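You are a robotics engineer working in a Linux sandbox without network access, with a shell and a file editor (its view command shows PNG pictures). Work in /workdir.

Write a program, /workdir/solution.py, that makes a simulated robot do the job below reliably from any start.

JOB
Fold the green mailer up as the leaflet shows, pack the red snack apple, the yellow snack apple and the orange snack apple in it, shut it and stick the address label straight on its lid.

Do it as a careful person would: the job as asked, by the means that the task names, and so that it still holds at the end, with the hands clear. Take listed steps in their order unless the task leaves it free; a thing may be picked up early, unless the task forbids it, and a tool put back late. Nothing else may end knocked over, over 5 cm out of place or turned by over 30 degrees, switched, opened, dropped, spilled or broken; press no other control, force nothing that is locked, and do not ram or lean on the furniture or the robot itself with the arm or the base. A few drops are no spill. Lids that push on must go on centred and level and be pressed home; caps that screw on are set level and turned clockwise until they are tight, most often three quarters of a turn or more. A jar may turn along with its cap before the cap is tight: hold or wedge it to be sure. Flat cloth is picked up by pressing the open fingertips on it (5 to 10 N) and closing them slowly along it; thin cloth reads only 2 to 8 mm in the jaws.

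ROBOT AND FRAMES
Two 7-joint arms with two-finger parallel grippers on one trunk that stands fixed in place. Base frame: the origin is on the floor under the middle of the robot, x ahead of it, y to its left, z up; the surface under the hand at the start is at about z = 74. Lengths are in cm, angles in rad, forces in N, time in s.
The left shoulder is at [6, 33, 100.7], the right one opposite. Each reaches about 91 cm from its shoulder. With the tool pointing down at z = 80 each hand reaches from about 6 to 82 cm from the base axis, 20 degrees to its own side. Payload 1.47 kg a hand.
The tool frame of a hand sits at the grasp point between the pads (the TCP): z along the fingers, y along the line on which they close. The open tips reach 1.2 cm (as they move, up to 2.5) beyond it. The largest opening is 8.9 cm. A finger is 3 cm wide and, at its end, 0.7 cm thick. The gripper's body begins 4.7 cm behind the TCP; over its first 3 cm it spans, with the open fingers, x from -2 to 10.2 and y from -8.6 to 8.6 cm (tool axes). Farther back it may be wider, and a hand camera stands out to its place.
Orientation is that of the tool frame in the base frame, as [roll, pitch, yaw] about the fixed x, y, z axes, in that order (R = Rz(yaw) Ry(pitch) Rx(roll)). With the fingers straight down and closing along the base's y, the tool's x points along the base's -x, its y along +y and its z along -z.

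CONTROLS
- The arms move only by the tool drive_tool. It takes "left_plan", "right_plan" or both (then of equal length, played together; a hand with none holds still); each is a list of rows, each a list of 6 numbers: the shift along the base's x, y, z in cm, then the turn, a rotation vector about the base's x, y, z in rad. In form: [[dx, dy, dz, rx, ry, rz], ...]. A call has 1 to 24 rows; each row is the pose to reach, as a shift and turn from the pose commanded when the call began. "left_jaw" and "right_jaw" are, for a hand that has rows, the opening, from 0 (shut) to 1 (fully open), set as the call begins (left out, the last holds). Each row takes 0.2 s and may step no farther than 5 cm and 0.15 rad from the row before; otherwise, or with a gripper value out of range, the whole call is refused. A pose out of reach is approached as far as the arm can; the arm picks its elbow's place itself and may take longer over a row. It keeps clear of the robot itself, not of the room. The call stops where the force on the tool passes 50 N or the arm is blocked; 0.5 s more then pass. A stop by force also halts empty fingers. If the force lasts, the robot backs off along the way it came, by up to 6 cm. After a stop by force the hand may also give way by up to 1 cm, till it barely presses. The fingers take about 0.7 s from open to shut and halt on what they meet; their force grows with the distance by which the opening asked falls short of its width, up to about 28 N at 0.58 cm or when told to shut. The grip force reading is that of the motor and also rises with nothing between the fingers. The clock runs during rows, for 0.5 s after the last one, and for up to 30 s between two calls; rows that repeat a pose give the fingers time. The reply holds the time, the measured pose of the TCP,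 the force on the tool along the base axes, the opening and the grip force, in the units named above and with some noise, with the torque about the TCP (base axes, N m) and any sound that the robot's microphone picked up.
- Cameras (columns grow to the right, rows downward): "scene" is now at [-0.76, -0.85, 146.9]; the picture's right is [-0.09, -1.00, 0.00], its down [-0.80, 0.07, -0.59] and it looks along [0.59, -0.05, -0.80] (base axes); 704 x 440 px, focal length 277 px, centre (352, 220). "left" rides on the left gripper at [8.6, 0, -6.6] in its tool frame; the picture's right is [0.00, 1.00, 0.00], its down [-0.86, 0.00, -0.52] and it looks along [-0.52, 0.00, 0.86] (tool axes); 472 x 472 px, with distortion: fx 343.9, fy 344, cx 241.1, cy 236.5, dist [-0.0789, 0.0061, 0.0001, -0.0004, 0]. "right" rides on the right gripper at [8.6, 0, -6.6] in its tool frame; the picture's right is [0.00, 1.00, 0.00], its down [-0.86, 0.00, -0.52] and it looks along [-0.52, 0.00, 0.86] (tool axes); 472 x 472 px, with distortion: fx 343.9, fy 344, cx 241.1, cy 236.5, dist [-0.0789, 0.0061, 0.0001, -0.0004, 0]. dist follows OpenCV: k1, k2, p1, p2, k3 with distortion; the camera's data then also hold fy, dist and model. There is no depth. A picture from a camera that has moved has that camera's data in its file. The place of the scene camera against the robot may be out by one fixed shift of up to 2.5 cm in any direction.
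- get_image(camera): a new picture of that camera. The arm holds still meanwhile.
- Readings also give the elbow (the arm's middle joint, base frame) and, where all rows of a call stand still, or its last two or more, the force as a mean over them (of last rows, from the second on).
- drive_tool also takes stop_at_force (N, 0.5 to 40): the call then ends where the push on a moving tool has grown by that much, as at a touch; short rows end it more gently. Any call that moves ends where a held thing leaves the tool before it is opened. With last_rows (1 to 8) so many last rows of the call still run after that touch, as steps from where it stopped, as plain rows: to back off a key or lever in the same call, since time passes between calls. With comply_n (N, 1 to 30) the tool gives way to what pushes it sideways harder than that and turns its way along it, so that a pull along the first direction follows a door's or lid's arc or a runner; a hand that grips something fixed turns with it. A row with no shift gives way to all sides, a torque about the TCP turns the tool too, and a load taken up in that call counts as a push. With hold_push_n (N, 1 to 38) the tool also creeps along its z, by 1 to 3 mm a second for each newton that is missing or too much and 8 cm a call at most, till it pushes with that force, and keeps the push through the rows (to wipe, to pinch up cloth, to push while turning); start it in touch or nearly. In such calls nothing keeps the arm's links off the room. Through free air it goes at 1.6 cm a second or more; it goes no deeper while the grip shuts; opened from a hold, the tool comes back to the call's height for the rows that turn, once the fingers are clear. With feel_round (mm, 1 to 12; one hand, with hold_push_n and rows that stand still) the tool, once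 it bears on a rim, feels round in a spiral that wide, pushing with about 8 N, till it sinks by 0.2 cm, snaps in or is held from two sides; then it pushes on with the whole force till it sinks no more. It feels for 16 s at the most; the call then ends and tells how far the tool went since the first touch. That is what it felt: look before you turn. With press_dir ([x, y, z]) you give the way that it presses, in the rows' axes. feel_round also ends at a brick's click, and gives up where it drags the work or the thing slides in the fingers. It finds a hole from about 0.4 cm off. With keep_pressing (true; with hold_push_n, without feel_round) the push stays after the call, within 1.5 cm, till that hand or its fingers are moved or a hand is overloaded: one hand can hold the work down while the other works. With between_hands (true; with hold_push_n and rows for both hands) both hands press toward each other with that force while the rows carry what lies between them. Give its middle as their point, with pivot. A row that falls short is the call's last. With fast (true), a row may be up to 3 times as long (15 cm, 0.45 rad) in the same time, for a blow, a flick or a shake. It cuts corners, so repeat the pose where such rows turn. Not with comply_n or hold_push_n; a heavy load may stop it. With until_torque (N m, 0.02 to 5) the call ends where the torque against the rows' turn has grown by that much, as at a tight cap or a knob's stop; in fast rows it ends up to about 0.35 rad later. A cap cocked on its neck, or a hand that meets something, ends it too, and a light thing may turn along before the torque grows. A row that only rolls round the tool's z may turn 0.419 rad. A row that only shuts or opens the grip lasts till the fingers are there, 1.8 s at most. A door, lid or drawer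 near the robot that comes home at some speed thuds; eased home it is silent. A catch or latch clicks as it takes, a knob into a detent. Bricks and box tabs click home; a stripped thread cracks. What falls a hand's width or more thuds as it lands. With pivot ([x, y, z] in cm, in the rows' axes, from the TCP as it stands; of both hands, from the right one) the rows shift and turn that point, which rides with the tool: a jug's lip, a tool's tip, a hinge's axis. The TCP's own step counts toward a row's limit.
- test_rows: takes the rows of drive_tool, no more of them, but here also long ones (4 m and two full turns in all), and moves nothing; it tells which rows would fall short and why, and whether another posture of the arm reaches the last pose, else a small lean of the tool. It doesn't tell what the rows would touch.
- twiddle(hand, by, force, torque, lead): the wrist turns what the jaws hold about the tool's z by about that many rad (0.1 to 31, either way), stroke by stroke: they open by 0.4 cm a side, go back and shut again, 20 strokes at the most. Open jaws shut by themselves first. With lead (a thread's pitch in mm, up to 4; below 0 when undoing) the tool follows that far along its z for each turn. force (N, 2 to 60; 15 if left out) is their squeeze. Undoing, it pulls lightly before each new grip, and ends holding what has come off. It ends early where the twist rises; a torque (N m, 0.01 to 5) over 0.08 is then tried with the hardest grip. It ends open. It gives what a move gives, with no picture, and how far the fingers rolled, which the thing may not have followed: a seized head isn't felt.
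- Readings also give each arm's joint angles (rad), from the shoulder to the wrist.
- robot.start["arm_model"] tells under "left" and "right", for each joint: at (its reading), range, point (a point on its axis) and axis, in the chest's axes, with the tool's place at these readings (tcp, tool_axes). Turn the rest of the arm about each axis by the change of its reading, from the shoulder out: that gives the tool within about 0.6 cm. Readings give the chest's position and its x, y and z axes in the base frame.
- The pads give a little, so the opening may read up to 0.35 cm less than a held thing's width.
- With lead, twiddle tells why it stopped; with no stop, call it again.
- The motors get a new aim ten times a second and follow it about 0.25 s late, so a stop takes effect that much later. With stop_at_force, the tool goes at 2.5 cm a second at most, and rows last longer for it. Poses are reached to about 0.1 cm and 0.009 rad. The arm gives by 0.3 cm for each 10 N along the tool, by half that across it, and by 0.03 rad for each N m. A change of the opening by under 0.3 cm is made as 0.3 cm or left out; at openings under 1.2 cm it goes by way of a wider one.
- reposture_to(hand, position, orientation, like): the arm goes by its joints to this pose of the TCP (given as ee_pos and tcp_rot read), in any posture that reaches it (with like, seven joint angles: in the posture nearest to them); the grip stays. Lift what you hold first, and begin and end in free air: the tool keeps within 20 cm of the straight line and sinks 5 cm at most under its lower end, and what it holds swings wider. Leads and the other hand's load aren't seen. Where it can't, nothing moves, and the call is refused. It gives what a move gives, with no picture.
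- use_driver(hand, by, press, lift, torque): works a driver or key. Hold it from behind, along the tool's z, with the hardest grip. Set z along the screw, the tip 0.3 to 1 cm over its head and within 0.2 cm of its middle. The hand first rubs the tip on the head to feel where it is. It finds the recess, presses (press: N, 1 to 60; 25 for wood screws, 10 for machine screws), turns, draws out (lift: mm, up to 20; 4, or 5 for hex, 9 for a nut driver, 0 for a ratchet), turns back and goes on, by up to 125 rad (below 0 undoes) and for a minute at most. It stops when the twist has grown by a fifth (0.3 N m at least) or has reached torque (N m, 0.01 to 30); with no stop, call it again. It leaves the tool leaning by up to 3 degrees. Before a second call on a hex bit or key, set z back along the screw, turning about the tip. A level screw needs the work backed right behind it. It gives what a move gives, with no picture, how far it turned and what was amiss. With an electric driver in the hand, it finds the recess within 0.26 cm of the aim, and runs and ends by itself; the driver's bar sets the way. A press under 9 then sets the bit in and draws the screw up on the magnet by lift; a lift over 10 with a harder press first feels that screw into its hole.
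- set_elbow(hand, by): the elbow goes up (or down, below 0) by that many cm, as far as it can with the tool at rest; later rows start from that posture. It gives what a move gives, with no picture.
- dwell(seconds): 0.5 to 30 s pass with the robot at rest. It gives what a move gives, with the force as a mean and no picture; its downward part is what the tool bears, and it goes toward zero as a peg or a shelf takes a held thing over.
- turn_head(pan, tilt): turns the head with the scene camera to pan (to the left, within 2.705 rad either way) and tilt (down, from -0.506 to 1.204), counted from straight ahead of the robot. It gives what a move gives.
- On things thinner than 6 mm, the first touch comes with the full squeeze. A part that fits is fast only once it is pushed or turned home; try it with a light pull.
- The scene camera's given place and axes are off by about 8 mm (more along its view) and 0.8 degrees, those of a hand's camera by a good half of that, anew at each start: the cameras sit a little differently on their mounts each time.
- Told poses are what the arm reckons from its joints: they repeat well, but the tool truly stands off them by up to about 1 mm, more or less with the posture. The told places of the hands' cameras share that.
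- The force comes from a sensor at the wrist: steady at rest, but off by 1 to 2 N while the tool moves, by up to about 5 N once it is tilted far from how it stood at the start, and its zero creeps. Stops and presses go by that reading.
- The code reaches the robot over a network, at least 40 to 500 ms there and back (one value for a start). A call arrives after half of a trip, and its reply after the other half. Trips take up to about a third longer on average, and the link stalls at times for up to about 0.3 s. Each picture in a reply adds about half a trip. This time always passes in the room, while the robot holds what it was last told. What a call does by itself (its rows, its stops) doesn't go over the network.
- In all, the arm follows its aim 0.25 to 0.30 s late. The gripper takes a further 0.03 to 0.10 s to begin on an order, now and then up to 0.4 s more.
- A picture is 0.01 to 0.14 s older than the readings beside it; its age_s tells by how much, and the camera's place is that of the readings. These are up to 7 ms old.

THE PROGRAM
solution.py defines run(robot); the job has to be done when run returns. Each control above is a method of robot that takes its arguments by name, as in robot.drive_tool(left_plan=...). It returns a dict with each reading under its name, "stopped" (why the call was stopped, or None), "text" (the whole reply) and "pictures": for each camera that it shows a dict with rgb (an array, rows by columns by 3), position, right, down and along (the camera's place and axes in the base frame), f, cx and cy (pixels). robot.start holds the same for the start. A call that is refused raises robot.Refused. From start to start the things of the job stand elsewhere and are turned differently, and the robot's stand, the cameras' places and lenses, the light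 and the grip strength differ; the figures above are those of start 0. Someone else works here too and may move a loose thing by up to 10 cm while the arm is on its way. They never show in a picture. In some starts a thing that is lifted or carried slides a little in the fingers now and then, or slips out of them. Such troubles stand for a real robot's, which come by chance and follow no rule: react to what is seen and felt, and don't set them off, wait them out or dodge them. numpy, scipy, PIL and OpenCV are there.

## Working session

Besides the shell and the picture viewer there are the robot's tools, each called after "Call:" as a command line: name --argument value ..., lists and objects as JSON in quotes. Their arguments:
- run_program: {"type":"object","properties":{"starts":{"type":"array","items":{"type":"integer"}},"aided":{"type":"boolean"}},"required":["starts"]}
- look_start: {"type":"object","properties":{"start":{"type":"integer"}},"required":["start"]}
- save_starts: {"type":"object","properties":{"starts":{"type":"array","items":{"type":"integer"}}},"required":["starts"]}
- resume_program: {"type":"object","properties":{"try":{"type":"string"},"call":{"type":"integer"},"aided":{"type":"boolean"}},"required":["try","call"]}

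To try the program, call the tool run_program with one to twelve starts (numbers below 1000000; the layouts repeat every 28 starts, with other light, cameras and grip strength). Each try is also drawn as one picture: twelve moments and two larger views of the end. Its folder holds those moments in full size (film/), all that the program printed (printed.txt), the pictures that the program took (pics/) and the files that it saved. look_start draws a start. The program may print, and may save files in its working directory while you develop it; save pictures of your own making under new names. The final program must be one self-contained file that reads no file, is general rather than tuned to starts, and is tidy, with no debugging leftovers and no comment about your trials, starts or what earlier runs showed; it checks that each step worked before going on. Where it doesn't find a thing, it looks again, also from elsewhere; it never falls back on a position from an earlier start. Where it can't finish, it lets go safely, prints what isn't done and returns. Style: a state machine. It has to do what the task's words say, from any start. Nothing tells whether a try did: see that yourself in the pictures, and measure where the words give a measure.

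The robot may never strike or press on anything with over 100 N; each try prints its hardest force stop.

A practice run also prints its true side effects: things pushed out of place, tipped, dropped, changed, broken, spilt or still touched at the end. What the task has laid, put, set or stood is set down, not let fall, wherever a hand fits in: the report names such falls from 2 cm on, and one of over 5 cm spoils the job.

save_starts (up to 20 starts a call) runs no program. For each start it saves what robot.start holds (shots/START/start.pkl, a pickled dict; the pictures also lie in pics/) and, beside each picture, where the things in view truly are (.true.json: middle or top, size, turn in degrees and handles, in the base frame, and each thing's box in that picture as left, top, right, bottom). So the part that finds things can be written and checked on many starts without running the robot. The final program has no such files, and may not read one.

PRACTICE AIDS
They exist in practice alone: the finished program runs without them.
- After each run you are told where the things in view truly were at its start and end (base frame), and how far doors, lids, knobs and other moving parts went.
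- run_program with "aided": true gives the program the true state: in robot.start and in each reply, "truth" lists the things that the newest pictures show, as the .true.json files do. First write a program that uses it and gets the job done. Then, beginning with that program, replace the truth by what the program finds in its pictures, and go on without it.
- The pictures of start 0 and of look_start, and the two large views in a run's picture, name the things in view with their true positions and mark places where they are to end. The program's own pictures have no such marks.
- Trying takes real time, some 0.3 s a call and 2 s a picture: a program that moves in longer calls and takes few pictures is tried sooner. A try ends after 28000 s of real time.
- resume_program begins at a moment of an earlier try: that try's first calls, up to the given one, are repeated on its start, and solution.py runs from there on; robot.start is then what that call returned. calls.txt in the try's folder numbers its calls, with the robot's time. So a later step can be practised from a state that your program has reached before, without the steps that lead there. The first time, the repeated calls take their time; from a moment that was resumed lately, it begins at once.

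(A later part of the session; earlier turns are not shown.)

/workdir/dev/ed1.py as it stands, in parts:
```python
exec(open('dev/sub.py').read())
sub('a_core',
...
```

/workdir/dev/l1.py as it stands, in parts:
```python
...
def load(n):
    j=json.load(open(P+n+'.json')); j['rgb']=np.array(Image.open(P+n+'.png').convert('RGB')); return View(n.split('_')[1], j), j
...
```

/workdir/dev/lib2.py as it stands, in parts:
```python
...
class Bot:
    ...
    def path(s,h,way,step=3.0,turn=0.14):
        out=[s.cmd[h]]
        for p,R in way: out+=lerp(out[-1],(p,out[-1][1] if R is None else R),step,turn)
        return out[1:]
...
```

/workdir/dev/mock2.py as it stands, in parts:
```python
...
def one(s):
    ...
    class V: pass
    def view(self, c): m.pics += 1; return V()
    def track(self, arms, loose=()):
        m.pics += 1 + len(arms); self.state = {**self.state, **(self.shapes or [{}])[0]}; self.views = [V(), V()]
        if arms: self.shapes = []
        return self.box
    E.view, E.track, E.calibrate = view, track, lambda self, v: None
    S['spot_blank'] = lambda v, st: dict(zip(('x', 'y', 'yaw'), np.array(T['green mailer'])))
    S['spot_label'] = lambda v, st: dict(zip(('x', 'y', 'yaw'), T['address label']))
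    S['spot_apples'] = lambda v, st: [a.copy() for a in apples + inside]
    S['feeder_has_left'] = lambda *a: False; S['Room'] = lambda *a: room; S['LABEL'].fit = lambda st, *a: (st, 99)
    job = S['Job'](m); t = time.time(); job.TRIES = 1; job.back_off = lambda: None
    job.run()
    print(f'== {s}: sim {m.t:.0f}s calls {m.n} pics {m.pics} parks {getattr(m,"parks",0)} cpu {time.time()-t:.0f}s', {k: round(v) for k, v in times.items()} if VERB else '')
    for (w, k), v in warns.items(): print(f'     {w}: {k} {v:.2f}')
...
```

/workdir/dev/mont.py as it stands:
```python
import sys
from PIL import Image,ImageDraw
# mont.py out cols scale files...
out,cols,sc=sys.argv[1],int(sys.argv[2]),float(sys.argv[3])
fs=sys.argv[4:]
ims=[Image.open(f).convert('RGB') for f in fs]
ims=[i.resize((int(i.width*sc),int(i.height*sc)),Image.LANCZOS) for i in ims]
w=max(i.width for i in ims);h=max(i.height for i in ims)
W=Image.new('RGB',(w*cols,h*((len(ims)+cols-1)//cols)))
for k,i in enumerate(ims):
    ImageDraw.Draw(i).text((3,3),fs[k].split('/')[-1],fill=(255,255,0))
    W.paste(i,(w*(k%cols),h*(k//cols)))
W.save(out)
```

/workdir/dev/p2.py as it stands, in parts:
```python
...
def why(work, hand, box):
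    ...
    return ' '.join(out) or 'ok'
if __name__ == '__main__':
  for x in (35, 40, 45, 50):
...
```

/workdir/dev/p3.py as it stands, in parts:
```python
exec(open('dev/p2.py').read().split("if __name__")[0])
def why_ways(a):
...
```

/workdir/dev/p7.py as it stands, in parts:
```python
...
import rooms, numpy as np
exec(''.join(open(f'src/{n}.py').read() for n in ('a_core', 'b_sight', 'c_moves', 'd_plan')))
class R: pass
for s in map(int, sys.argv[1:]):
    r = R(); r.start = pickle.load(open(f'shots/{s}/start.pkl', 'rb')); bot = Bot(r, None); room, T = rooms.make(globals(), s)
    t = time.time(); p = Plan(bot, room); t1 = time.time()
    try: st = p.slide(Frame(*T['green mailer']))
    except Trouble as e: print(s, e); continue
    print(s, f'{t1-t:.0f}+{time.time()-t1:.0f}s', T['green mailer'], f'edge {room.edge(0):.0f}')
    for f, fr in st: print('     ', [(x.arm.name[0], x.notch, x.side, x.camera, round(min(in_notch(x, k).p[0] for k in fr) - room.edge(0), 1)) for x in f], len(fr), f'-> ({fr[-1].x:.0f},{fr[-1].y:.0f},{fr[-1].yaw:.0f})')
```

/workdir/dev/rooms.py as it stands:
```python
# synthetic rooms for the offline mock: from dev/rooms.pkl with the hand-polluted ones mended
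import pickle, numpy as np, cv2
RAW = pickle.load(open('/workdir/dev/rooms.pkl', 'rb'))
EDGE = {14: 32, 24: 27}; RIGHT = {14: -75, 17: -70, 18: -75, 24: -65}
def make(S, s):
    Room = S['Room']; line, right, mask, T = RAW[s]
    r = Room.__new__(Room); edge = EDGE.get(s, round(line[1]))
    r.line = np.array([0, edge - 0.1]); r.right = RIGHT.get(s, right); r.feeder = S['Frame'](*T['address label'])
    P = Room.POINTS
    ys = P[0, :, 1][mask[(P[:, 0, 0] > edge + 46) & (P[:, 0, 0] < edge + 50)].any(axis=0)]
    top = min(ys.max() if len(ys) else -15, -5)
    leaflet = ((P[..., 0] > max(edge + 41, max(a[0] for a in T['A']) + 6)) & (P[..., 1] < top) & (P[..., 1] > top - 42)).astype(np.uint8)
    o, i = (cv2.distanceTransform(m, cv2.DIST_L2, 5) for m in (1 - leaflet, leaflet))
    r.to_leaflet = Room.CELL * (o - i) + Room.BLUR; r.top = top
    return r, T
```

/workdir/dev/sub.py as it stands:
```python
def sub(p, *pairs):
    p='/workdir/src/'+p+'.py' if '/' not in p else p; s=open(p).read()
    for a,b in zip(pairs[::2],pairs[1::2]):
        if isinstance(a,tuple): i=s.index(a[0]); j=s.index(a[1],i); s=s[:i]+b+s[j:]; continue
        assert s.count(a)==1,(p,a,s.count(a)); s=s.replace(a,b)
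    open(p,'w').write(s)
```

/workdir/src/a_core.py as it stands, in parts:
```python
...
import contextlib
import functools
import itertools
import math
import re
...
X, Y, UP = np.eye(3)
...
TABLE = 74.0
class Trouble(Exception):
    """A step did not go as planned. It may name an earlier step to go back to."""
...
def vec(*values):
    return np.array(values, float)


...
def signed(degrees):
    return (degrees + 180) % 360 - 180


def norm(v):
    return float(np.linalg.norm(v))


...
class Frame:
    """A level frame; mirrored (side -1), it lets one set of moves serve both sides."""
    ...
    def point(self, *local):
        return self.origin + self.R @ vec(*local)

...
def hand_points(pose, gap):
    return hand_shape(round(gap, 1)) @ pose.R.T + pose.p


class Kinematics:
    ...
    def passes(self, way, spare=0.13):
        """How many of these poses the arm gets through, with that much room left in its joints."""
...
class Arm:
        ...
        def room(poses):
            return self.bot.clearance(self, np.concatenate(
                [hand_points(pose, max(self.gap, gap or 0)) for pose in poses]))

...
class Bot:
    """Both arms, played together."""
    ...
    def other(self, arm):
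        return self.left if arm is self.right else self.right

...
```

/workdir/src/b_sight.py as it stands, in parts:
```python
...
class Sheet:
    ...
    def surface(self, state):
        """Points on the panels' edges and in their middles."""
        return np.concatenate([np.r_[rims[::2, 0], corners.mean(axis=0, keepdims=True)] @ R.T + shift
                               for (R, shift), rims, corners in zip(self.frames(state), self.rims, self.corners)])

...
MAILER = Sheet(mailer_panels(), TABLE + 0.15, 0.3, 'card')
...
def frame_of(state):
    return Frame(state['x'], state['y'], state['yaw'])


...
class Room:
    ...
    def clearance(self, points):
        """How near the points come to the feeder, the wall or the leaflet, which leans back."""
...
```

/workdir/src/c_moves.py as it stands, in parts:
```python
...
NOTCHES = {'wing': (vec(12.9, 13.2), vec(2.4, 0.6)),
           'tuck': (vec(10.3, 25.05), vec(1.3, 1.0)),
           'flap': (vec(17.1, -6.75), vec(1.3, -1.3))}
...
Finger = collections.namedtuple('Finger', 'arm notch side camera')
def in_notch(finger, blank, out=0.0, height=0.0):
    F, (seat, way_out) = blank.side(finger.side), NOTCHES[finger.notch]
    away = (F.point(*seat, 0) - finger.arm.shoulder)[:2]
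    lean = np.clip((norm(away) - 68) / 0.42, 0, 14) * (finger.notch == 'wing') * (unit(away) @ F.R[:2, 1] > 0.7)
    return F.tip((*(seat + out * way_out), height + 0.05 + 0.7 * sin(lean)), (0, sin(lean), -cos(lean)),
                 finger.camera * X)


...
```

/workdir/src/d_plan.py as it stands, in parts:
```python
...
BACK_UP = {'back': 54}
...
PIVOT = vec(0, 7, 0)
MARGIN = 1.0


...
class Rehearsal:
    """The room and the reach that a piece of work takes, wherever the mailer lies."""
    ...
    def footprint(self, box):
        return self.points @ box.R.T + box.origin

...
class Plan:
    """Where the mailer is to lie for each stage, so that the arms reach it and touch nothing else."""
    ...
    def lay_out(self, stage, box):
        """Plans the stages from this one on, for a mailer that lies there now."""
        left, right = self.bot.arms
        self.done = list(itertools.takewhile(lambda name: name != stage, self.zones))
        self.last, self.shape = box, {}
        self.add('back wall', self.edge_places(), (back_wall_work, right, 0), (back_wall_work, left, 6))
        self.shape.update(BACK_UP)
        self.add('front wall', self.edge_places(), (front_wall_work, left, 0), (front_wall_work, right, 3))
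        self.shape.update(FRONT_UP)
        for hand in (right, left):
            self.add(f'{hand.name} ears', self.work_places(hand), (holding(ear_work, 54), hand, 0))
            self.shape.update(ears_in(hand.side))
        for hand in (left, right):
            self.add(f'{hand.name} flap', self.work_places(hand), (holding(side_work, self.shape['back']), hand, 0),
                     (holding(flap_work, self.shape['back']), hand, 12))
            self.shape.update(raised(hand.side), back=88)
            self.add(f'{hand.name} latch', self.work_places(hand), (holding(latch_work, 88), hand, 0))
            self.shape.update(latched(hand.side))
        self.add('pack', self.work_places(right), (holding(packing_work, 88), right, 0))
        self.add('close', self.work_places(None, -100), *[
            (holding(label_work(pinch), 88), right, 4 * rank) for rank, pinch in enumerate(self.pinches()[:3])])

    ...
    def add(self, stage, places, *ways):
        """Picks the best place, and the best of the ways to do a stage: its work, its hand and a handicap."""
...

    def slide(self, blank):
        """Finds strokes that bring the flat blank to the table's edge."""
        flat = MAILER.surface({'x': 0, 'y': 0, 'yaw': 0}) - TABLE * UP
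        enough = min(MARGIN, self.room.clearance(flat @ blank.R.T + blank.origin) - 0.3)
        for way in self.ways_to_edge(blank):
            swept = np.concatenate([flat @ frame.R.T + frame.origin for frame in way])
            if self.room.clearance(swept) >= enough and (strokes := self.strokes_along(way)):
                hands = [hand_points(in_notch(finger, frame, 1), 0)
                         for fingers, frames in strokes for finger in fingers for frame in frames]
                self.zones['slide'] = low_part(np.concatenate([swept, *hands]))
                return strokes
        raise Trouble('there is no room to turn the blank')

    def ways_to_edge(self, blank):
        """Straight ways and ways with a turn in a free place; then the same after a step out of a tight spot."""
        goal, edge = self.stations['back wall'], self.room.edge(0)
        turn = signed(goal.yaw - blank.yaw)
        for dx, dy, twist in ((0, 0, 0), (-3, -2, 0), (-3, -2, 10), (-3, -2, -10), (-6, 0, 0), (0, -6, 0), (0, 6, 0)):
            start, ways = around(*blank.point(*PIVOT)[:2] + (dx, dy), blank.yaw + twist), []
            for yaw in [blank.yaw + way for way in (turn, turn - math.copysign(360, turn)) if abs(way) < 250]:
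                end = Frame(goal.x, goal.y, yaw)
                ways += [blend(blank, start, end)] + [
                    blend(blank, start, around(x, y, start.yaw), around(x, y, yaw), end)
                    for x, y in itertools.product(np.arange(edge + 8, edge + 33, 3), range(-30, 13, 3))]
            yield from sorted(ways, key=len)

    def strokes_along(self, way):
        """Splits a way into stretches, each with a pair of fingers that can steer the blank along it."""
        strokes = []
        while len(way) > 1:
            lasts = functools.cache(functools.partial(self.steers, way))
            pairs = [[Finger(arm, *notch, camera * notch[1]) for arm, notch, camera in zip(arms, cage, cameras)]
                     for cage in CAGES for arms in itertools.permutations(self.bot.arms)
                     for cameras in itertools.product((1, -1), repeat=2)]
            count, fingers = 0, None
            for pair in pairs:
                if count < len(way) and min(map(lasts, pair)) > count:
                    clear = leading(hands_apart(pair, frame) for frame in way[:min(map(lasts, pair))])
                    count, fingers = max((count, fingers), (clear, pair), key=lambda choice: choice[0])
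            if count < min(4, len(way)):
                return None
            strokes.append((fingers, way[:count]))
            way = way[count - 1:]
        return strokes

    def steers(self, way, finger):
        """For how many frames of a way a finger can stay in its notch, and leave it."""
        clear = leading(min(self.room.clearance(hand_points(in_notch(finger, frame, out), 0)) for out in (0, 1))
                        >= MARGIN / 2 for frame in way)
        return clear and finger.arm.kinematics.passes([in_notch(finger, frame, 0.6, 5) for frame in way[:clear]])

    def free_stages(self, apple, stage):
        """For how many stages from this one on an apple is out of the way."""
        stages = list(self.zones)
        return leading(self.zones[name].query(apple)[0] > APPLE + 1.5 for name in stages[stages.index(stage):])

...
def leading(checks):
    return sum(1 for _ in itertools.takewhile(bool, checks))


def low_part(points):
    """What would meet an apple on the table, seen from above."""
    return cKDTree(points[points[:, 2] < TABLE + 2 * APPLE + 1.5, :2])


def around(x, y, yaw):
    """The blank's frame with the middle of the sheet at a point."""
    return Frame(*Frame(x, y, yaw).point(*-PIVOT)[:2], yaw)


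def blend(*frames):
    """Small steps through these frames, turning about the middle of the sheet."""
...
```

View /workdir/dev/m.png

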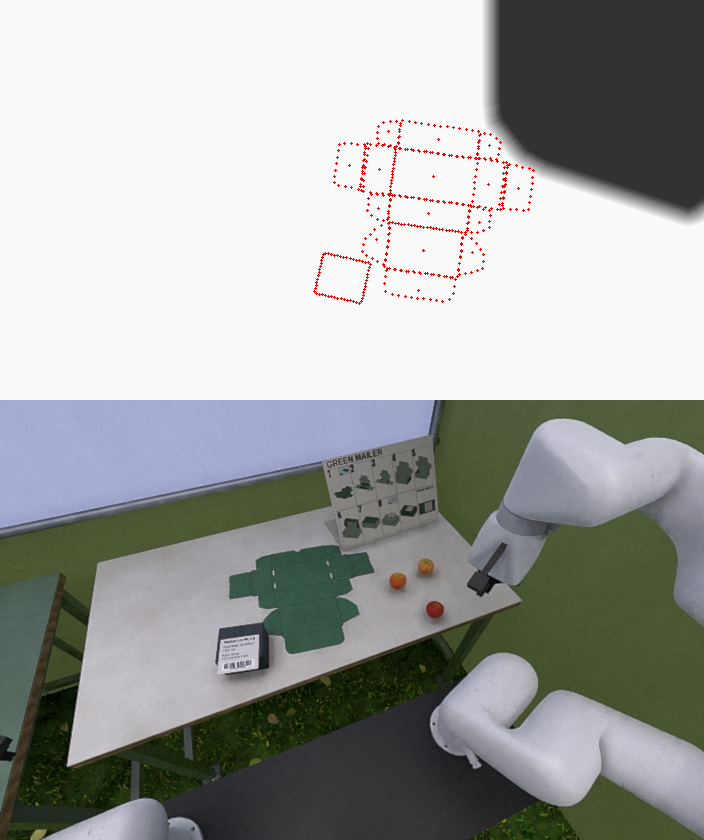

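```bash
cd /workdir && grep -h "^PLAN" runs/049_*/log.txt | cut -c1-110; ls runs/049_start14/pics | head -5; python3 dev/mont.py dev/m.png 2 0.8 $(for s in 14 3 10 12; do ls runs/049_start$s/pics/*scene.png | sed -n 2p; done)
```

```text
PLAN edge [ 0.01 31.99] right -70.5 feeder [57.68 27.26 74.  ] -112.34351839031152 (57.5, 27.6, 81.5, -112.0, 
PLAN edge [-0.  37.1] right -70.25 feeder [61.98 31.19 74.  ] -116.22980929633282 (62.0, 31.3, 81.5, -116.0, 0
PLAN edge [-0.  36.8] right -64.75 feeder [47.7  32.44 74.  ] -81.54894786499551 (48.1, 32.6, 81.5, -81.0, 0) 
PLAN edge [ 0.   31.96] right -70.0 feeder [64.86 24.36 74.  ] -64.29201059134019 (65.0, 24.4, 81.5, -65.0, 0)
PLAN edge [-0.01 32.07] right -74.25 feeder [48.16 23.59 74.  ] -76.40490744794634 (48.4, 23.8, 81.5, -77.0, 0
PLAN edge [-0.   36.79] right -69.5 feeder [47.59 31.58 74.  ] -108.96072182174277 (47.7, 31.8, 81.5, -108.0, 
PLAN edge [ 0. 32.] right -65.25 feeder [60.8 35.2 74. ] -93.53821757779428 (60.8, 35.2, 81.5, -94.0, 0) [(48.
PLAN edge [ 0.   36.95] right -54.75 feeder [67.95 38.96 74.  ] -123.90371367258535 (67.6, 39.3, 81.5, -124.0,
000_left.json
000_left.png
000_right.json
000_right.png
000_scene.json
```

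View /workdir/dev/m.png

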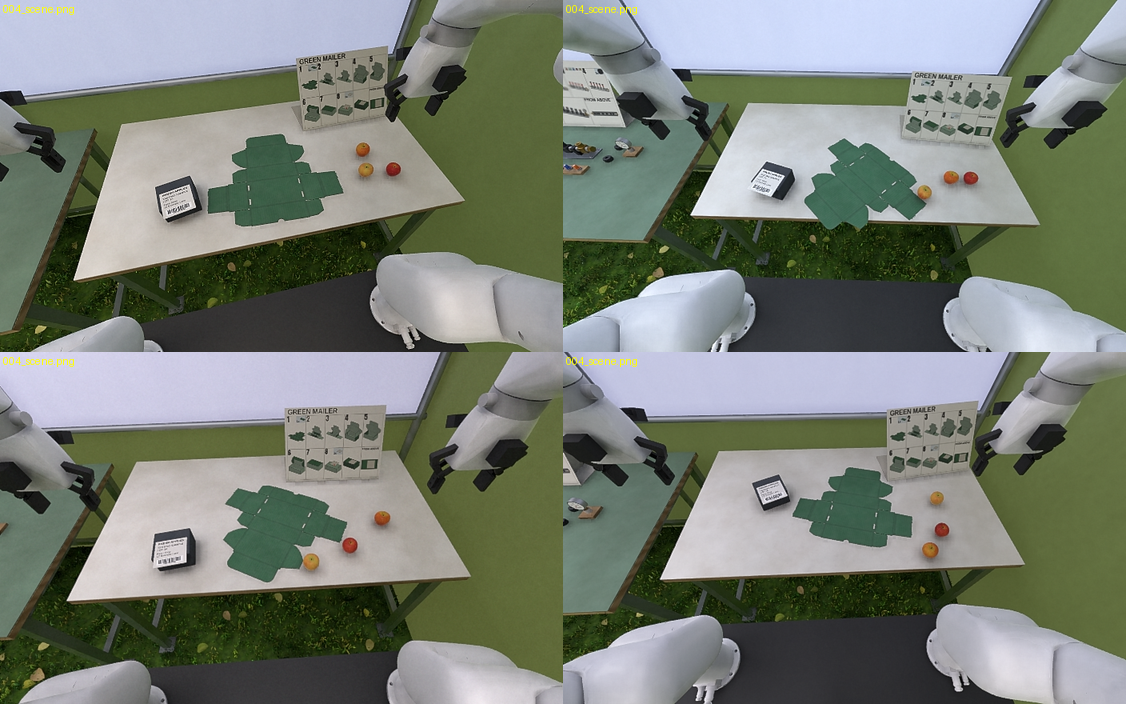

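```bash
cd /workdir && cat > /tmp/e1.py <<'EOF'
exec(open('dev/sub.py').read())
sub('a_core', 'import functools\n', 'import functools\nimport heapq\n')
sub('d_plan', ('''    def slide(self, blank):''', '''    def strokes_along'''), '''    def slide(self, blank):
        """Finds strokes that bring the flat blank to the table's edge."""
        enough = min(MARGIN, self.room.clearance(swept([blank])) - 0.3)
        for way in self.ways_to_edge(blank, enough):
            if self.room.clearance(swept(way)) >= enough and (strokes := self.strokes_along(way)):
                hands = [hand_points(in_notch(finger, frame, 1), 0)
                         for fingers, frames in strokes for finger in fingers for frame in frames]
                self.zones['slide'] = low_part(np.concatenate([swept(way), *hands]))
                return strokes
        raise Trouble('there is no room to turn the blank')

    def ways_to_edge(self, blank, enough):
        """Straight ways, ways with a turn in a free place, and at last winding ones."""
        goal, edge = self.stations['back wall'], self.room.edge(0)
        turn = signed(goal.yaw - blank.yaw)
        ends = [Frame(goal.x, goal.y, blank.yaw + way) for way in (turn, turn - math.copysign(360, turn))
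                if abs(way) < 250]
        places = list(itertools.product(np.arange(edge + 8, edge + 33, 3), range(-30, 13, 3)))
        yield from sorted([blend(blank, end) for end in ends] + [
            blend(blank, around(*place, blank.yaw), around(*place, end.yaw), end)
            for end in ends for place in places], key=len)
        for end in ends:
            yield from self.winding_way(blank, end, enough)

    def winding_way(self, blank, end, enough):
        """Searches step by step for a way out of a tight spot."""
        step = vec(0.84, 0.84, 3)
        first, last = (vec(*frame.point(*PIVOT)[:2], frame.yaw) for frame in (blank, end))
        queue, seen = [(0, 0, (0, 0, 0), [])], set()
        while queue and len(seen) < 20000:
            _, cost, cell, way = heapq.heappop(queue)
            way = way + [around(*(first + step * cell))]
            if (room := self.room.clearance(swept(way[-1:]))) < enough:
                continue
            if np.abs((last - first) / step - cell).max() < 1:
                yield way + [end]
                return
            for move in itertools.product((-1, 0, 1), repeat=3):
                if (ahead := tuple(np.add(cell, move))) not in seen:
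                    seen.add(ahead)
                    spent = cost + norm(move) + 0.5 * max(0, 3 - room)
                    heapq.heappush(queue, (spent + 2 * norm((last - first) / step - ahead), spent, ahead, way))

''', '''def around(x, y, yaw):''', '''def swept(way):
    return np.concatenate([FLAT @ frame.R.T + frame.origin for frame in way])


def around(x, y, yaw):''', '''MARGIN = 1.0
''', '''FLAT = MAILER.surface({'x': 0, 'y': 0, 'yaw': 0}) - TABLE * UP
MARGIN = 1.0
''')
EOF
python3 /tmp/e1.py; cat > dev/p8.py <<'EOF'
import sys, time, pickle; sys.path.insert(0, 'dev')
import rooms, numpy as np
exec(''.join(open(f'src/{n}.py').read() for n in ('a_core', 'b_sight', 'c_moves', 'd_plan')))
class R: pass
s = int(sys.argv[1])
r = R(); r.start = pickle.load(open(f'shots/{s}/start.pkl', 'rb')); bot = Bot(r, None); room, T = rooms.make(globals(), s); blank = Frame(*T['green mailer'])
if len(sys.argv) > 2:
    d, b = pickle.load(open('/tmp/room18.pkl', 'rb')); vars(room).update(d); room.right = -75; blank = frame_of(b)
p = Plan(bot, room); goal = p.stations['back wall']; print(vars(goal)['origin'])
enough = min(MARGIN, room.clearance(swept([blank])) - 0.3)
print('simple', sum(room.clearance(swept(w)) >= enough for w in itertools.islice(p.ways_to_edge(blank, enough), 272)))
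for yaw in (-90, 270):
  t = time.time()
  for way in p.winding_way(blank, Frame(goal.x, goal.y, yaw), enough):
        print(f'{time.time()-t:.1f}s', len(way), round(room.clearance(swept(way)), 1), [(*f.point(*PIVOT)[:2].round().astype(int).tolist(), round(f.yaw)) for f in way[::5]])
        for notch in NOTCHES:
            for side in (1, -1):
                print('   ', notch, side, [(arm.name[0], cam, p.steers(way, Finger(arm, notch, side, cam)), float(round(room.clearance(hand_points(in_notch(Finger(arm, notch, side, cam), blank, 1), 0)), 1))) for arm in bot.arms for cam in (1, -1)])
        st = p.strokes_along(way)
        for f, fr in st or []: print('     ', [(x.arm.name[0], x.notch, x.side, x.camera, float(round(min(in_notch(x, k).p[0] for k in fr) - room.edge(0), 1))) for x in f], len(fr), f'-> ({fr[-1].x:.0f},{fr[-1].y:.0f},{fr[-1].yaw:.0f})')
EOF
python3 dev/p8.py 18 & python3 dev/p8.py 18 real > /tmp/o2; wait; echo; cat /tmp/o2
```

```text
[ 39.9 -22.   74. ]
simple 0
0.0s 66 0.9 [(63, -11, 82), (60, -13, 85), (56, -16, 73), (56, -16, 58), (53, -19, 43), (50, -22, 28), (49, -22, 13), (48, -22, -2), (48, -22, -17), (48, -22, -32), (48, -22, -47), (48, -22, -62), (48, -22, -77), (47, -22, -90)]
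    wing 1 [('l', 1, 32, 4.3), ('l', -1, 32, 4.3), ('r', 1, 66, 4.3), ('r', -1, 22, 4.3)]
    wing -1 [('l', 1, 0, 19.200000762939453), ('l', -1, 0, 19.200000762939453), ('r', 1, 25, 19.200000762939453), ('r', -1, 66, 19.200000762939453)]
    tuck 1 [('l', 1, 0, 0.0), ('l', -1, 0, 0.0), ('r', 1, 0, 0.0), ('r', -1, 0, 0.0)]
    tuck -1 [('l', 1, 42, 20.9), ('l', -1, 42, 14.6), ('r', 1, 19, 20.9), ('r', -1, 42, 14.6)]
    flap 1 [('l', 1, 0, 25.5), ('l', -1, 0, 25.5), ('r', 1, 0, 25.5), ('r', -1, 0, 25.5)]
    flap -1 [('l', 1, 0, -2.5), ('l', -1, 0, -2.5), ('r', 1, 0, -2.5), ('r', -1, 0, -2.5)]
0.2s 74 1.0 [(63, -11, 82), (60, -14, 94), (56, -16, 97), (52, -20, 100), (51, -23, 112), (49, -24, 127), (47, -24, 142), (47, -24, 157), (47, -24, 172), (47, -24, 187), (47, -24, 202), (47, -24, 217), (47, -24, 232), (47, -24, 247), (47, -22, 262)]
    wing 1 [('l', 1, 5, 4.3), ('l', -1, 56, 4.3), ('r', 1, 5, 4.3), ('r', -1, 37, 4.3)]
    wing -1 [('l', 1, 0, 19.200000762939453), ('l', -1, 0, 19.200000762939453), ('r', 1, 74, 19.200000762939453), ('r', -1, 39, 19.200000762939453)]
    tuck 1 [('l', 1, 0, 0.0), ('l', -1, 0, 0.0), ('r', 1, 0, 0.0), ('r', -1, 0, 0.0)]
    tuck -1 [('l', 1, 14, 20.9), ('l', -1, 14, 14.6), ('r', 1, 74, 20.9), ('r', -1, 33, 14.6)]
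    flap 1 [('l', 1, 0, 25.5), ('l', -1, 0, 25.5), ('r', 1, 0, 25.5), ('r', -1, 0, 25.5)]
    flap -1 [('l', 1, 0, -2.5), ('l', -1, 0, -2.5), ('r', 1, 0, -2.5), ('r', -1, 0, -2.5)]
      [('l', 'wing', 1, -1, 3.0), ('r', 'wing', -1, 1, 16.4)] 27 -> (53,-20,130)
      [('r', 'tuck', -1, 1, 8.8), ('l', 'flap', 1, -1, -5.4)] 24 -> (45,-17,199)
      [('r', 'tuck', 1, 1, 11.3), ('l', 'flap', -1, -1, 1.3)] 25 -> (40,-22,270)
Traceback (most recent call last):
  File "/workdir/dev/p8.py", line 9, in <module>
    p = Plan(bot, room); goal = p.stations['back wall']; print(vars(goal)['origin'])
  File "<string>", line 1522, in __init__
  File "<string>", line 1529, in lay_out
  File "<string>", line 1576, in add
Trouble: there is no room for the back wall
```

```bash
cd /workdir && cat > /tmp/e1.py <<'EOF'
exec(open('dev/sub.py').read())
sub('d_plan', ('''    def steers(self, way, finger):''', '''    def free_stages'''), '''    def steers(self, way, finger):
        """For how many frames of a way a finger can stay in its notch and leave it. Once off the table, it stays off."""
        inside = np.array([in_notch(finger, frame).p[0] for frame in way]) - self.room.edge(0)
        least = np.minimum.accumulate(inside)
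        clear = leading(min(self.room.clearance(hand_points(in_notch(finger, frame, out), 0)) for out in (0, 1))
                        >= MARGIN / 2 for frame in way[:leading((least > -0.5) | (inside < least + 0.3))])
        return clear and finger.arm.kinematics.passes([in_notch(finger, frame, 0.6, 5) for frame in way[:clear]])

''')
EOF
python3 /tmp/e1.py; (python3 dev/mock2.py $(seq 0 2 27) > /tmp/m0.txt 2>&1 & python3 dev/mock2.py $(seq 1 2 27) > /tmp/m1.txt 2>&1; wait); cat /tmp/m0.txt /tmp/m1.txt | cut -c1-220
```

```text
The mailer is folded, packed, shut and labelled.
== 0: sim 941s calls 388 pics 142 parks 3 cpu 22s 
     front_wall/fold_front_wall: hands 3.19
     front_wall/fold_front_wall: arms 13.64
     shut/shut_lid: hands 3.88
     shut/look/lookout/travel/travel: r mailer 1.34
survey: there is no room for the front wall
Not done: survey, slide, back wall, front wall, right ears, left ears, left flap, left latch, right flap, right latch, place, pack, right wing, left wing, tuck, crease, shut, peel, stick, smooth
== 2: sim 30s calls 8 pics 8 parks 0 cpu 5s 
The mailer is folded, packed, shut and labelled.
== 4: sim 898s calls 367 pics 140 parks 1 cpu 22s 
     front_wall/fold_front_wall: hands 3.19
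     front_wall/fold_front_wall: arms 13.64
     shut/shut_lid: hands 3.88
     shut/look/lookout/travel/travel: r mailer 1.34
The mailer is folded, packed, shut and labelled.
== 6: sim 1010s calls 400 pics 151 parks 2 cpu 29s 
     slide/stand_aside/travel/travel: l IK -2.29
     slide/poise_at_notches/travel: l IK -1.79
     slide/steer_blank: l IK -1.89
     back_wall/poise_at_tuck/travel/travel: l IK -1.98
     back_wall/get_under_tuck: l IK -1.96
     back_wall/sweep_back_wall/travel/travel: l IK -2.43
     back_wall/sweep_back_wall/travel/travel: l J7 -3.20
     back_wall/sweep_back_wall/press: l IK -2.20
     back_wall/sweep_back_wall/press: l J7 -3.17
     back_wall/sweep_back_wall: l IK -2.18
     back_wall/sweep_back_wall: l J7 -3.20
     front_wall/look/lookout/travel/travel: l IK -2.25
     front_wall/look/lookout/travel/travel: l J7 -3.23
     front_wall/hold/poise_at_lid/travel/travel: l IK -1.99
     front_wall/hold/grip_lid: l IK -1.59
     front_wall/hold: l IK -1.73
     front_wall/let_go: l IK -1.81
     front_wall/let_go/leave_lid: l IK -1.84
     front_wall/raise_front_wall/travel/travel: l IK -1.81
     front_wall/raise_front_wall/travel/travel: l J7 -3.19
     front_wall/raise_front_wall: l IK -1.75
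     front_wall/poise_at_front_wall/travel/travel: l IK -2.31
     front_wall/poise_at_front_wall/travel/travel: l J7 -3.03
     front_wall/fold_front_wall: l IK -2.32
     front_wall/fold_front_wall: l J7 -3.15
     front_wall/fold_front_wall: hands 3.19
     front_wall/fold_front_wall: arms 13.64
     ears/hold/poise_at_lid/travel/travel: l IK -1.70
     ears/hold/grip_lid: l IK -1.74
     ears/hold: l IK -1.82
     ears/hold/stand_aside/let_go: l IK -1.00
     ears/hold/stand_aside/let_go/leave_lid: l IK -1.04
     ears/hold/stand_aside/travel/travel: l IK -2.13
     ears/look/lookout/travel/travel: l IK -2.19
     ears/look/lookout/travel/travel: l J7 -4.60
     ears/fold_ears/travel/travel: l IK -2.65
     ears/fold_ears/travel/travel: l J7 -5.25
     ears/fold_ears: l IK -2.76
     ears/fold_ears: l J7 -5.29
     ears/fold_ears/flatten: l IK -1.98
     ears/fold_ears/flatten: l J7 -4.61
     flap/look/lookout/travel/travel: l IK -2.24
     flap/stand_front_wall/nudge_front_wall/travel/travel: l IK -3.01
     flap/stand_front_wall/nudge_front_wall/travel/travel: l J7 -5.32
     flap/stand_front_wall/nudge_front_wall: l IK -2.64
     flap/stand_front_wall/nudge_front_wall: l J7 -5.16
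     flap/stand_front_wall/look/lookout/travel/travel: l IK -2.30
     flap/stand_front_wall/look/lookout/travel/travel: l J7 -4.76
     flap/raise_side/travel/travel: l IK -2.10
     flap/raise_side/travel/travel: l J7 -4.55
     flap/raise_side: l IK -2.27
     flap/raise_side: l J7 -4.82
     flap/look/lookout/travel/travel: l J7 -4.67
     latch/look/lookout/travel/travel: l IK -1.87
     latch/latch_side/travel/travel: l IK -1.81
     latch/latch_side: l IK -1.89
     latch/seat_side/travel/travel: l IK -1.88
     latch/seat_side: l IK -1.79
     flap/hold/poise_at_lid/travel/travel: l IK -2.07
     flap/hold/grip_lid: l IK -2.05
     flap/hold: l IK -2.09
     flap/raise_side/stand_back_wall: l IK -1.81
     latch/hold: l IK -1.72
     latch/stand_back_wall: l IK -1.81
     place/hold: l IK -1.72
     place/stand_aside/let_go: l IK -1.72
     place/stand_aside/let_go/leave_lid: l IK -1.71
     place/stand_aside/travel/travel: l IK -2.25
     right_wing/hold/poise_at_lid/travel/travel: l IK -1.81
     right_wing/hold/grip_lid: l IK -1.80
     right_wing/hold: l IK -1.81
     left_wing/hold_wing/let_go: l IK -1.62
     left_wing/hold_wing/let_go/leave_lid: l IK -1.59
     left_wing/hold_wing/look/lookout/travel/travel: l IK -2.03
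     left_wing/wing/fold_wing/travel/travel: l IK -1.89
     left_wing/wing/fold_wing/travel/travel: l J7 -3.69
     left_wing/wing/fold_wing: l IK -1.59
     left_wing/wing/fold_wing: l J7 -4.09
     left_wing/wing/fold_wing/flatten: l IK -1.86
     left_wing/wing/fold_wing/flatten: l J7 -4.33
     left_wing/wing/look/lookout/travel/travel: l IK -2.02
     left_wing/wing/look/lookout/travel/travel: l J7 -4.10
     tuck/hold_wing/look/lookout/travel/travel: l IK -1.97
     tuck/fold_tuck/travel/travel: l IK -1.88
     tuck/fold_tuck: l IK -1.85
     tuck/look/lookout/travel/travel: l IK -1.97
     crease/hold_wing/look/lookout/travel/travel: l IK -2.00
     shut/lookout/travel/travel: l IK -1.99
     shut/shut_lid/travel/travel: l IK -1.86
     shut/shut_lid: l IK -1.17
     shut/shut_lid: hands 3.88
     shut/look/lookout/travel/travel: r mailer 1.34
     peel/stand_aside/travel/travel: l IK -2.09
     peel/travel/travel: l IK -1.86
     peel/poise_at_label/travel/travel: l IK -3.85
     peel/poise_at_label/travel/travel: l J7 -11.83
     peel/peel_label: l IK -4.23
     peel/peel_label: l J7 -15.18
     stick/hover_label/travel/travel: l J7 -15.01
The mailer is folded, packed, shut and labelled.
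== 8: sim 936s calls 389 pics 142 parks 3 cpu 22s 
     front_wall/fold_front_wall: hands 3.19
     front_wall/fold_front_wall: arms 13.64
     shut/shut_lid: hands 3.88
     shut/look/lookout/travel/travel: r mailer 1.34
     stick/lay_label/dab: hands 3.88
     stick/lay_label: hands 3.70
The mailer is folded, packed, shut and labelled.
== 10: sim 963s calls 390 pics 147 parks 2 cpu 24s 
     front_wall/fold_front_wall: hands 3.19
     front_wall/fold_front_wall: arms 13.64
     shut/shut_lid: hands 3.88
     shut/look/lookout/travel/travel: r mailer 1.34
The mailer is folded, packed, shut and labelled.
== 12: sim 913s calls 375 pics 140 parks 2 cpu 21s 
     front_wall/fold_front_wall: hands 3.19
     front_wall/fold_front_wall: arms 13.64
     shut/shut_lid: hands 3.88
     shut/look/lookout/travel/travel: r mailer 1.34
The mailer is folded, packed, shut and labelled.
== 14: sim 905s calls 366 pics 140 parks 1 cpu 21s 
     front_wall/fold_front_wall: hands 3.19
     front_wall/fold_front_wall: arms 13.64
     shut/shut_lid: hands 3.88
     shut/look/lookout/travel/travel: r mailer 1.34
The mailer is folded, packed, shut and labelled.
== 16: sim 943s calls 384 pics 143 parks 2 cpu 21s 
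     front_wall/fold_front_wall: hands 3.19
     front_wall/fold_front_wall: arms 13.64
     shut/shut_lid: hands 3.88
     shut/look/lookout/travel/travel: r mailer 1.34
left ears: the right arm cannot reach [ 66. -44.  93.]
Not done: left ears, left flap, left latch, right flap, right latch, place, pack, right wing, left wing, tuck, crease, shut, peel, stick, smooth
== 18: sim 308s calls 123 pics 52 parks 3 cpu 24s 
     front_wall/fold_front_wall: hands 3.19
     front_wall/fold_front_wall: arms 13.64
survey: there is no room for the front wall
Not done: survey, slide, back wall, front wall, right ears, left ears, left flap, left latch, right flap, right latch, place, pack, right wing, left wing, tuck, crease, shut, peel, stick, smooth
== 20: sim 30s calls 8 pics 8 parks 0 cpu 5s 
The mailer is folded, packed, shut and labelled.
== 22: sim 977s calls 398 pics 146 parks 3 cpu 26s 
     front_wall/fold_front_wall: hands 3.19
     front_wall/fold_front_wall: arms 13.64
     ears/clear_way/pick/travel/travel: r mailer 0.87
     shut/shut_lid: hands 3.88
     shut/look/lookout/travel/travel: r mailer 1.34
The mailer is folded, packed, shut and labelled.
== 24: sim 979s calls 398 pics 146 parks 3 cpu 25s 
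     front_wall/fold_front_wall: hands 3.19
     front_wall/fold_front_wall: arms 13.64
     ears/clear_way/pick/travel/travel: r mailer 1.59
     ears/clear_way/park/travel/travel: r mailer 1.13
     shut/shut_lid: hands 3.88
     shut/look/lookout/travel/travel: r mailer 1.34
The mailer is folded, packed, shut and labelled.
== 26: sim 907s calls 375 pics 141 parks 2 cpu 21s 
     front_wall/fold_front_wall: hands 3.19
     front_wall/fold_front_wall: arms 13.64
     shut/shut_lid: hands 3.88
     shut/look/lookout/travel/travel: r mailer 1.34
     stick/lay_label: hands 3.91
The mailer is folded, packed, shut and labelled.
== 1: sim 899s calls 367 pics 139 parks 1 cpu 22s 
     front_wall/fold_front_wall: hands 3.19
     front_wall/fold_front_wall: arms 13.64
     shut/shut_lid: hands 3.88
     shut/look/lookout/travel/travel: r mailer 1.34
The mailer is folded, packed, shut and labelled.
== 3: sim 964s calls 394 pics 149 parks 2 cpu 23s 
     front_wall/fold_front_wall: hands 3.19
     front_wall/fold_front_wall: arms 13.64
     shut/shut_lid: hands 3.88
     shut/look/lookout/travel/travel: r mailer 1.34
The mailer is folded, packed, shut and labelled.
== 5: sim 934s calls 387 pics 142 parks 3 cpu 34s 
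     front_wall/fold_front_wall: hands 3.19
     front_wall/fold_front_wall: arms 13.64
     shut/shut_lid: hands 3.88
     shut/look/lookout/travel/travel: r mailer 1.34
     stick/lay_label: hands 3.91
The mailer is folded, packed, shut and labelled.
== 7: sim 922s calls 379 pics 141 parks 2 cpu 23s 
     front_wall/fold_front_wall: hands 3.19
     front_wall/fold_front_wall: arms 13.64
     shut/shut_lid: hands 3.88
     shut/look/lookout/travel/travel: r mailer 1.34
The mailer is folded, packed, shut and labelled.
== 9: sim 934s calls 387 pics 142 parks 3 cpu 19s 
     front_wall/fold_front_wall: hands 3.19
     front_wall/fold_front_wall: arms 13.64
     shut/shut_lid: hands 3.88
     shut/look/lookout/travel/travel: r mailer 1.34
     stick/lay_label: hands 3.91
The mailer is folded, packed, shut and labelled.
== 11: sim 896s calls 367 pics 140 parks 1 cpu 21s 
     front_wall/fold_front_wall: hands 3.19
     front_wall/fold_front_wall: arms 13.64
     shut/shut_lid: hands 3.88
     shut/look/lookout/travel/travel: r mailer 1.34
The mailer is folded, packed, shut and labelled.
== 13: sim 916s calls 377 pics 141 parks 2 cpu 21s 
     front_wall/fold_front_wall: hands 3.19
     front_wall/fold_front_wall: arms 13.64
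     shut/shut_lid: hands 3.88
     shut/look/lookout/travel/travel: r mailer 1.34
The mailer is folded, packed, shut and labelled.
== 15: sim 918s calls 378 pics 141 parks 2 cpu 21s 
     front_wall/fold_front_wall: hands 3.19
     front_wall/fold_front_wall: arms 13.64
     shut/shut_lid: hands 3.88
     shut/look/lookout/travel/travel: r mailer 1.34
The mailer is folded, packed, shut and labelled.
== 17: sim 906s calls 368 pics 140 parks 1 cpu 24s 
     front_wall/fold_front_wall: hands 3.19
     front_wall/fold_front_wall: arms 13.64
     shut/shut_lid: hands 3.88
     shut/look/lookout/travel/travel: r mailer 1.34
The mailer is folded, packed, shut and labelled.
== 19: sim 920s calls 378 pics 141 parks 2 cpu 22s 
     front_wall/fold_front_wall: hands 3.19
     front_wall/fold_front_wall: arms 13.64
     shut/shut_lid: hands 3.88
     shut/look/lookout/travel/travel: r mailer 1.34
The mailer is folded, packed, shut and labelled.
== 21: sim 946s calls 390 pics 142 parks 3 cpu 22s 
     front_wall/fold_front_wall: hands 3.19
     front_wall/fold_front_wall: arms 13.64
     shut/shut_lid: hands 3.88
     shut/look/lookout/travel/travel: r mailer 1.34
The mailer is folded, packed, shut and labelled.
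== 23: sim 920s calls 378 pics 141 parks 2 cpu 21s 
     front_wall/fold_front_wall: hands 3.19
     front_wall/fold_front_wall: arms 13.64
     shut/shut_lid: hands 3.88
     shut/look/lookout/travel/travel: r mailer 1.34
The mailer is folded, packed, shut and labelled.
== 25: sim 938s calls 385 pics 143 parks 2 cpu 22s 
     front_wall/fold_front_wall: hands 3.19
     front_wall/fold_front_wall: arms 13.64
     shut/shut_lid: hands 3.88
     shut/look/lookout/travel/travel: r mailer 1.34
The mailer is folded, packed, shut and labelled.
== 27: sim 943s calls 390 pics 142 parks 3 cpu 22s 
     front_wall/fold_front_wall: hands 3.19
     front_wall/fold_front_wall: arms 13.64
     shut/shut_lid: hands 3.88
     shut/look/lookout/travel/travel: r mailer 1.34
```

```bash
cd /workdir && tail -22 dev/mock2.py | cut -c1-260; cat > dev/p9.py <<'EOF'
exec(open('dev/p2.py').read().split("if __name__")[0])
for s in map(int, sys.argv[1:]):
    r = R(); r.start = pickle.load(open(f'shots/{s}/start.pkl', 'rb')); bot = Bot(r, None); room, T = rooms.make(globals(), s)
    print(s, T['green mailer'], T['address label'], room.edge(0), room.top)
    rl, rr = [Rehearsal(front_wall_work, h, bot.other(h), BACK_UP) for h in bot.arms]
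    for inset in (8,):
      for y in range(-34, 9, 4):
        box = Frame(room.edge(y) + inset, y, -90)
        print('  ', y, 'L', round(room.clearance(rl.footprint(box)), 1), why(front_wall_work, bot.left, box), '| R', round(room.clearance(rr.footprint(box)), 1), why(front_wall_work, bot.right, box))
EOF
python3 dev/p9.py 2 20 6
```

```text
                c = apart(*seg.values())
                if c < 14: warn('arms', c)
            dt = .2 * n * (2 if 'stop_at_force' in kw else 1) + .8; m.t += dt; times[names[2] if names[2] != '<lambda>' else names[3]] = times.get(names[2] if names[2] != '<lambda>' else names[3], 0) + dt
            return m.rep()
    m = Mock(); E = S['Eyes']; S['Arm'].bear = lambda *a: None
    class V: pass
    def view(self, c): m.pics += 1; return V()
    def track(self, arms, loose=()):
        m.pics += 1 + len(arms); self.state = {**self.state, **(self.shapes or [{}])[0]}; self.views = [V(), V()]
        if arms: self.shapes = []
        return self.box
    E.view, E.track, E.calibrate = view, track, lambda self, v: None
    S['spot_blank'] = lambda v, st: dict(zip(('x', 'y', 'yaw'), np.array(T['green mailer'])))
    S['spot_label'] = lambda v, st: dict(zip(('x', 'y', 'yaw'), T['address label']))
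    S['spot_apples'] = lambda v, st: [a.copy() for a in apples + inside]
    S['feeder_has_left'] = lambda *a: False; S['Room'] = lambda *a: room; S['LABEL'].fit = lambda st, *a: (st, 99)
    job = S['Job'](m); t = time.time(); job.TRIES = 1; job.back_off = lambda: None
    job.run()
    print(f'== {s}: sim {m.t:.0f}s calls {m.n} pics {m.pics} parks {getattr(m,"parks",0)} cpu {time.time()-t:.0f}s', {k: round(v) for k, v in times.items()} if VERB else '')
    for (w, k), v in warns.items(): print(f'     {w}: {k} {v:.2f}')
for s in sys.argv[1:]:
    if s != '-v': one(int(s))
2 (46.7, 5.4, -102.0) (55.3, 37.2, -70.0) 26.9 -10.5
   -34 L -6.2 ok | R 8.0 R0:none R1[0/40]:J4 2.74..3.06
   -30 L -2.2 L1[1/40]:J6 0.13 | R 12.0 R0:none R1[0/40]:e0.04,J4 2.80..3.13
   -26 L 1.8 L1[1/40]:J6 0.10 | R 16.0 R0:none R1:none
   -22 L 5.8 L1[1/40]:J6 0.08 | R 20.0 R0:none R1:none
   -18 L 9.8 L1[1/40]:J6 0.09 | R 24.0 R0:none R1:none
   -14 L 13.8 L1[1/40]:J6 0.12 | R 25.5 R0:none R1:none
   -10 L 17.8 L1[1/40]:J6 0.14 | R 22.7 R0[0/19]:e0.04,J4 2.96..3.13 R1:none
   -6 L 20.0 L1[1/40]:J6 0.14 | R 20.0 R0[0/19]:J4 2.87..3.00 R1:none
   -2 L 17.8 L1[1/40]:J6 0.13 | R 17.8 R1[0/40]:J4 2.63..3.04,J6 0.09
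   2 L 15.7 L1[0/40]:J4 2.63..3.04,J6 0.09 | R 15.7 R1[1/40]:J6 0.13
   6 L 12.4 L0[0/19]:J4 2.87..3.01 L1:none | R 12.4 R1[1/40]:J6 0.14
20 (46.2, 8.8, -101.0) (37.2, 41.2, -70.0) 26.9 -11.5
   -34 L -6.2 ok | R 8.0 R0:none R1[0/40]:J4 2.74..3.06
   -30 L -2.2 L1[1/40]:J6 0.14 | R 12.0 R0:none R1[0/40]:e0.04,J4 2.80..3.13
   -26 L 1.8 L1[1/40]:J6 0.10 | R 16.0 R0:none R1:none
   -22 L 5.8 L1[1/40]:J6 0.08 | R 20.0 R0:none R1:none
   -18 L 9.8 L1[1/40]:J6 0.09 | R 21.5 R0:none R1:none
   -14 L 13.8 L1[1/40]:J6 0.12 | R 21.5 R0:none R1:none
   -10 L 17.8 L1[1/40]:J6 0.14 | R 19.5 R0[0/19]:e0.04,J4 2.96..3.13 R1:none
   -6 L 16.3 L1[1/40]:J6 0.14 | R 16.3 R0[0/19]:J4 2.87..3.01 R1:none
   -2 L 12.4 L1[1/40]:J6 0.13 | R 12.4 R1[0/40]:J4 2.63..3.04,J6 0.08
   2 L 8.4 L1[0/40]:J4 2.63..3.04,J6 0.09 | R 8.4 R1[1/40]:J6 0.13
   6 L 4.4 L0[0/19]:J4 2.87..3.00 L1:none | R 4.4 R1[1/40]:J6 0.14
6 (50.9, -4.6, -65.0) (59.4, 23.1, -61.0) 26.9 -18.75
   -34 L 4.3 ok | R 18.5 R0:none R1[0/40]:J4 2.74..3.06
   -30 L 8.3 L1[1/40]:J6 0.14 | R 22.5 R0:none R1[0/40]:e0.04,J4 2.80..3.13
   -26 L 12.3 L1[1/40]:J6 0.10 | R 24.2 R0:none R1:none
   -22 L 16.3 L1[1/40]:J6 0.08 | R 24.2 R0:none R1:none
   -18 L 20.3 L1[1/40]:J6 0.09 | R 23.1 R0:none R1:none
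   -14 L 19.8 L1[1/40]:J6 0.12 | R 19.8 R0:none R1:none
   -10 L 16.8 L1[1/40]:J6 0.14 | R 16.8 R0[0/19]:e0.04,J4 2.96..3.13 R1:none
   -6 L 14.2 L1[1/40]:J6 0.14 | R 14.2 R0[0/19]:J4 2.87..3.00 R1:none
   -2 L 12.4 L1[1/40]:J6 0.13 | R 12.4 R1[0/40]:J4 2.63..3.04,J6 0.09
   2 L 10.6 L1[0/40]:J4 2.63..3.04,J6 0.09 | R 10.6 R1[1/40]:J6 0.13
   6 L 8.9 L0[0/19]:J4 2.87..3.00 L1:none | R 8.9 R1[1/40]:J6 0.14
```

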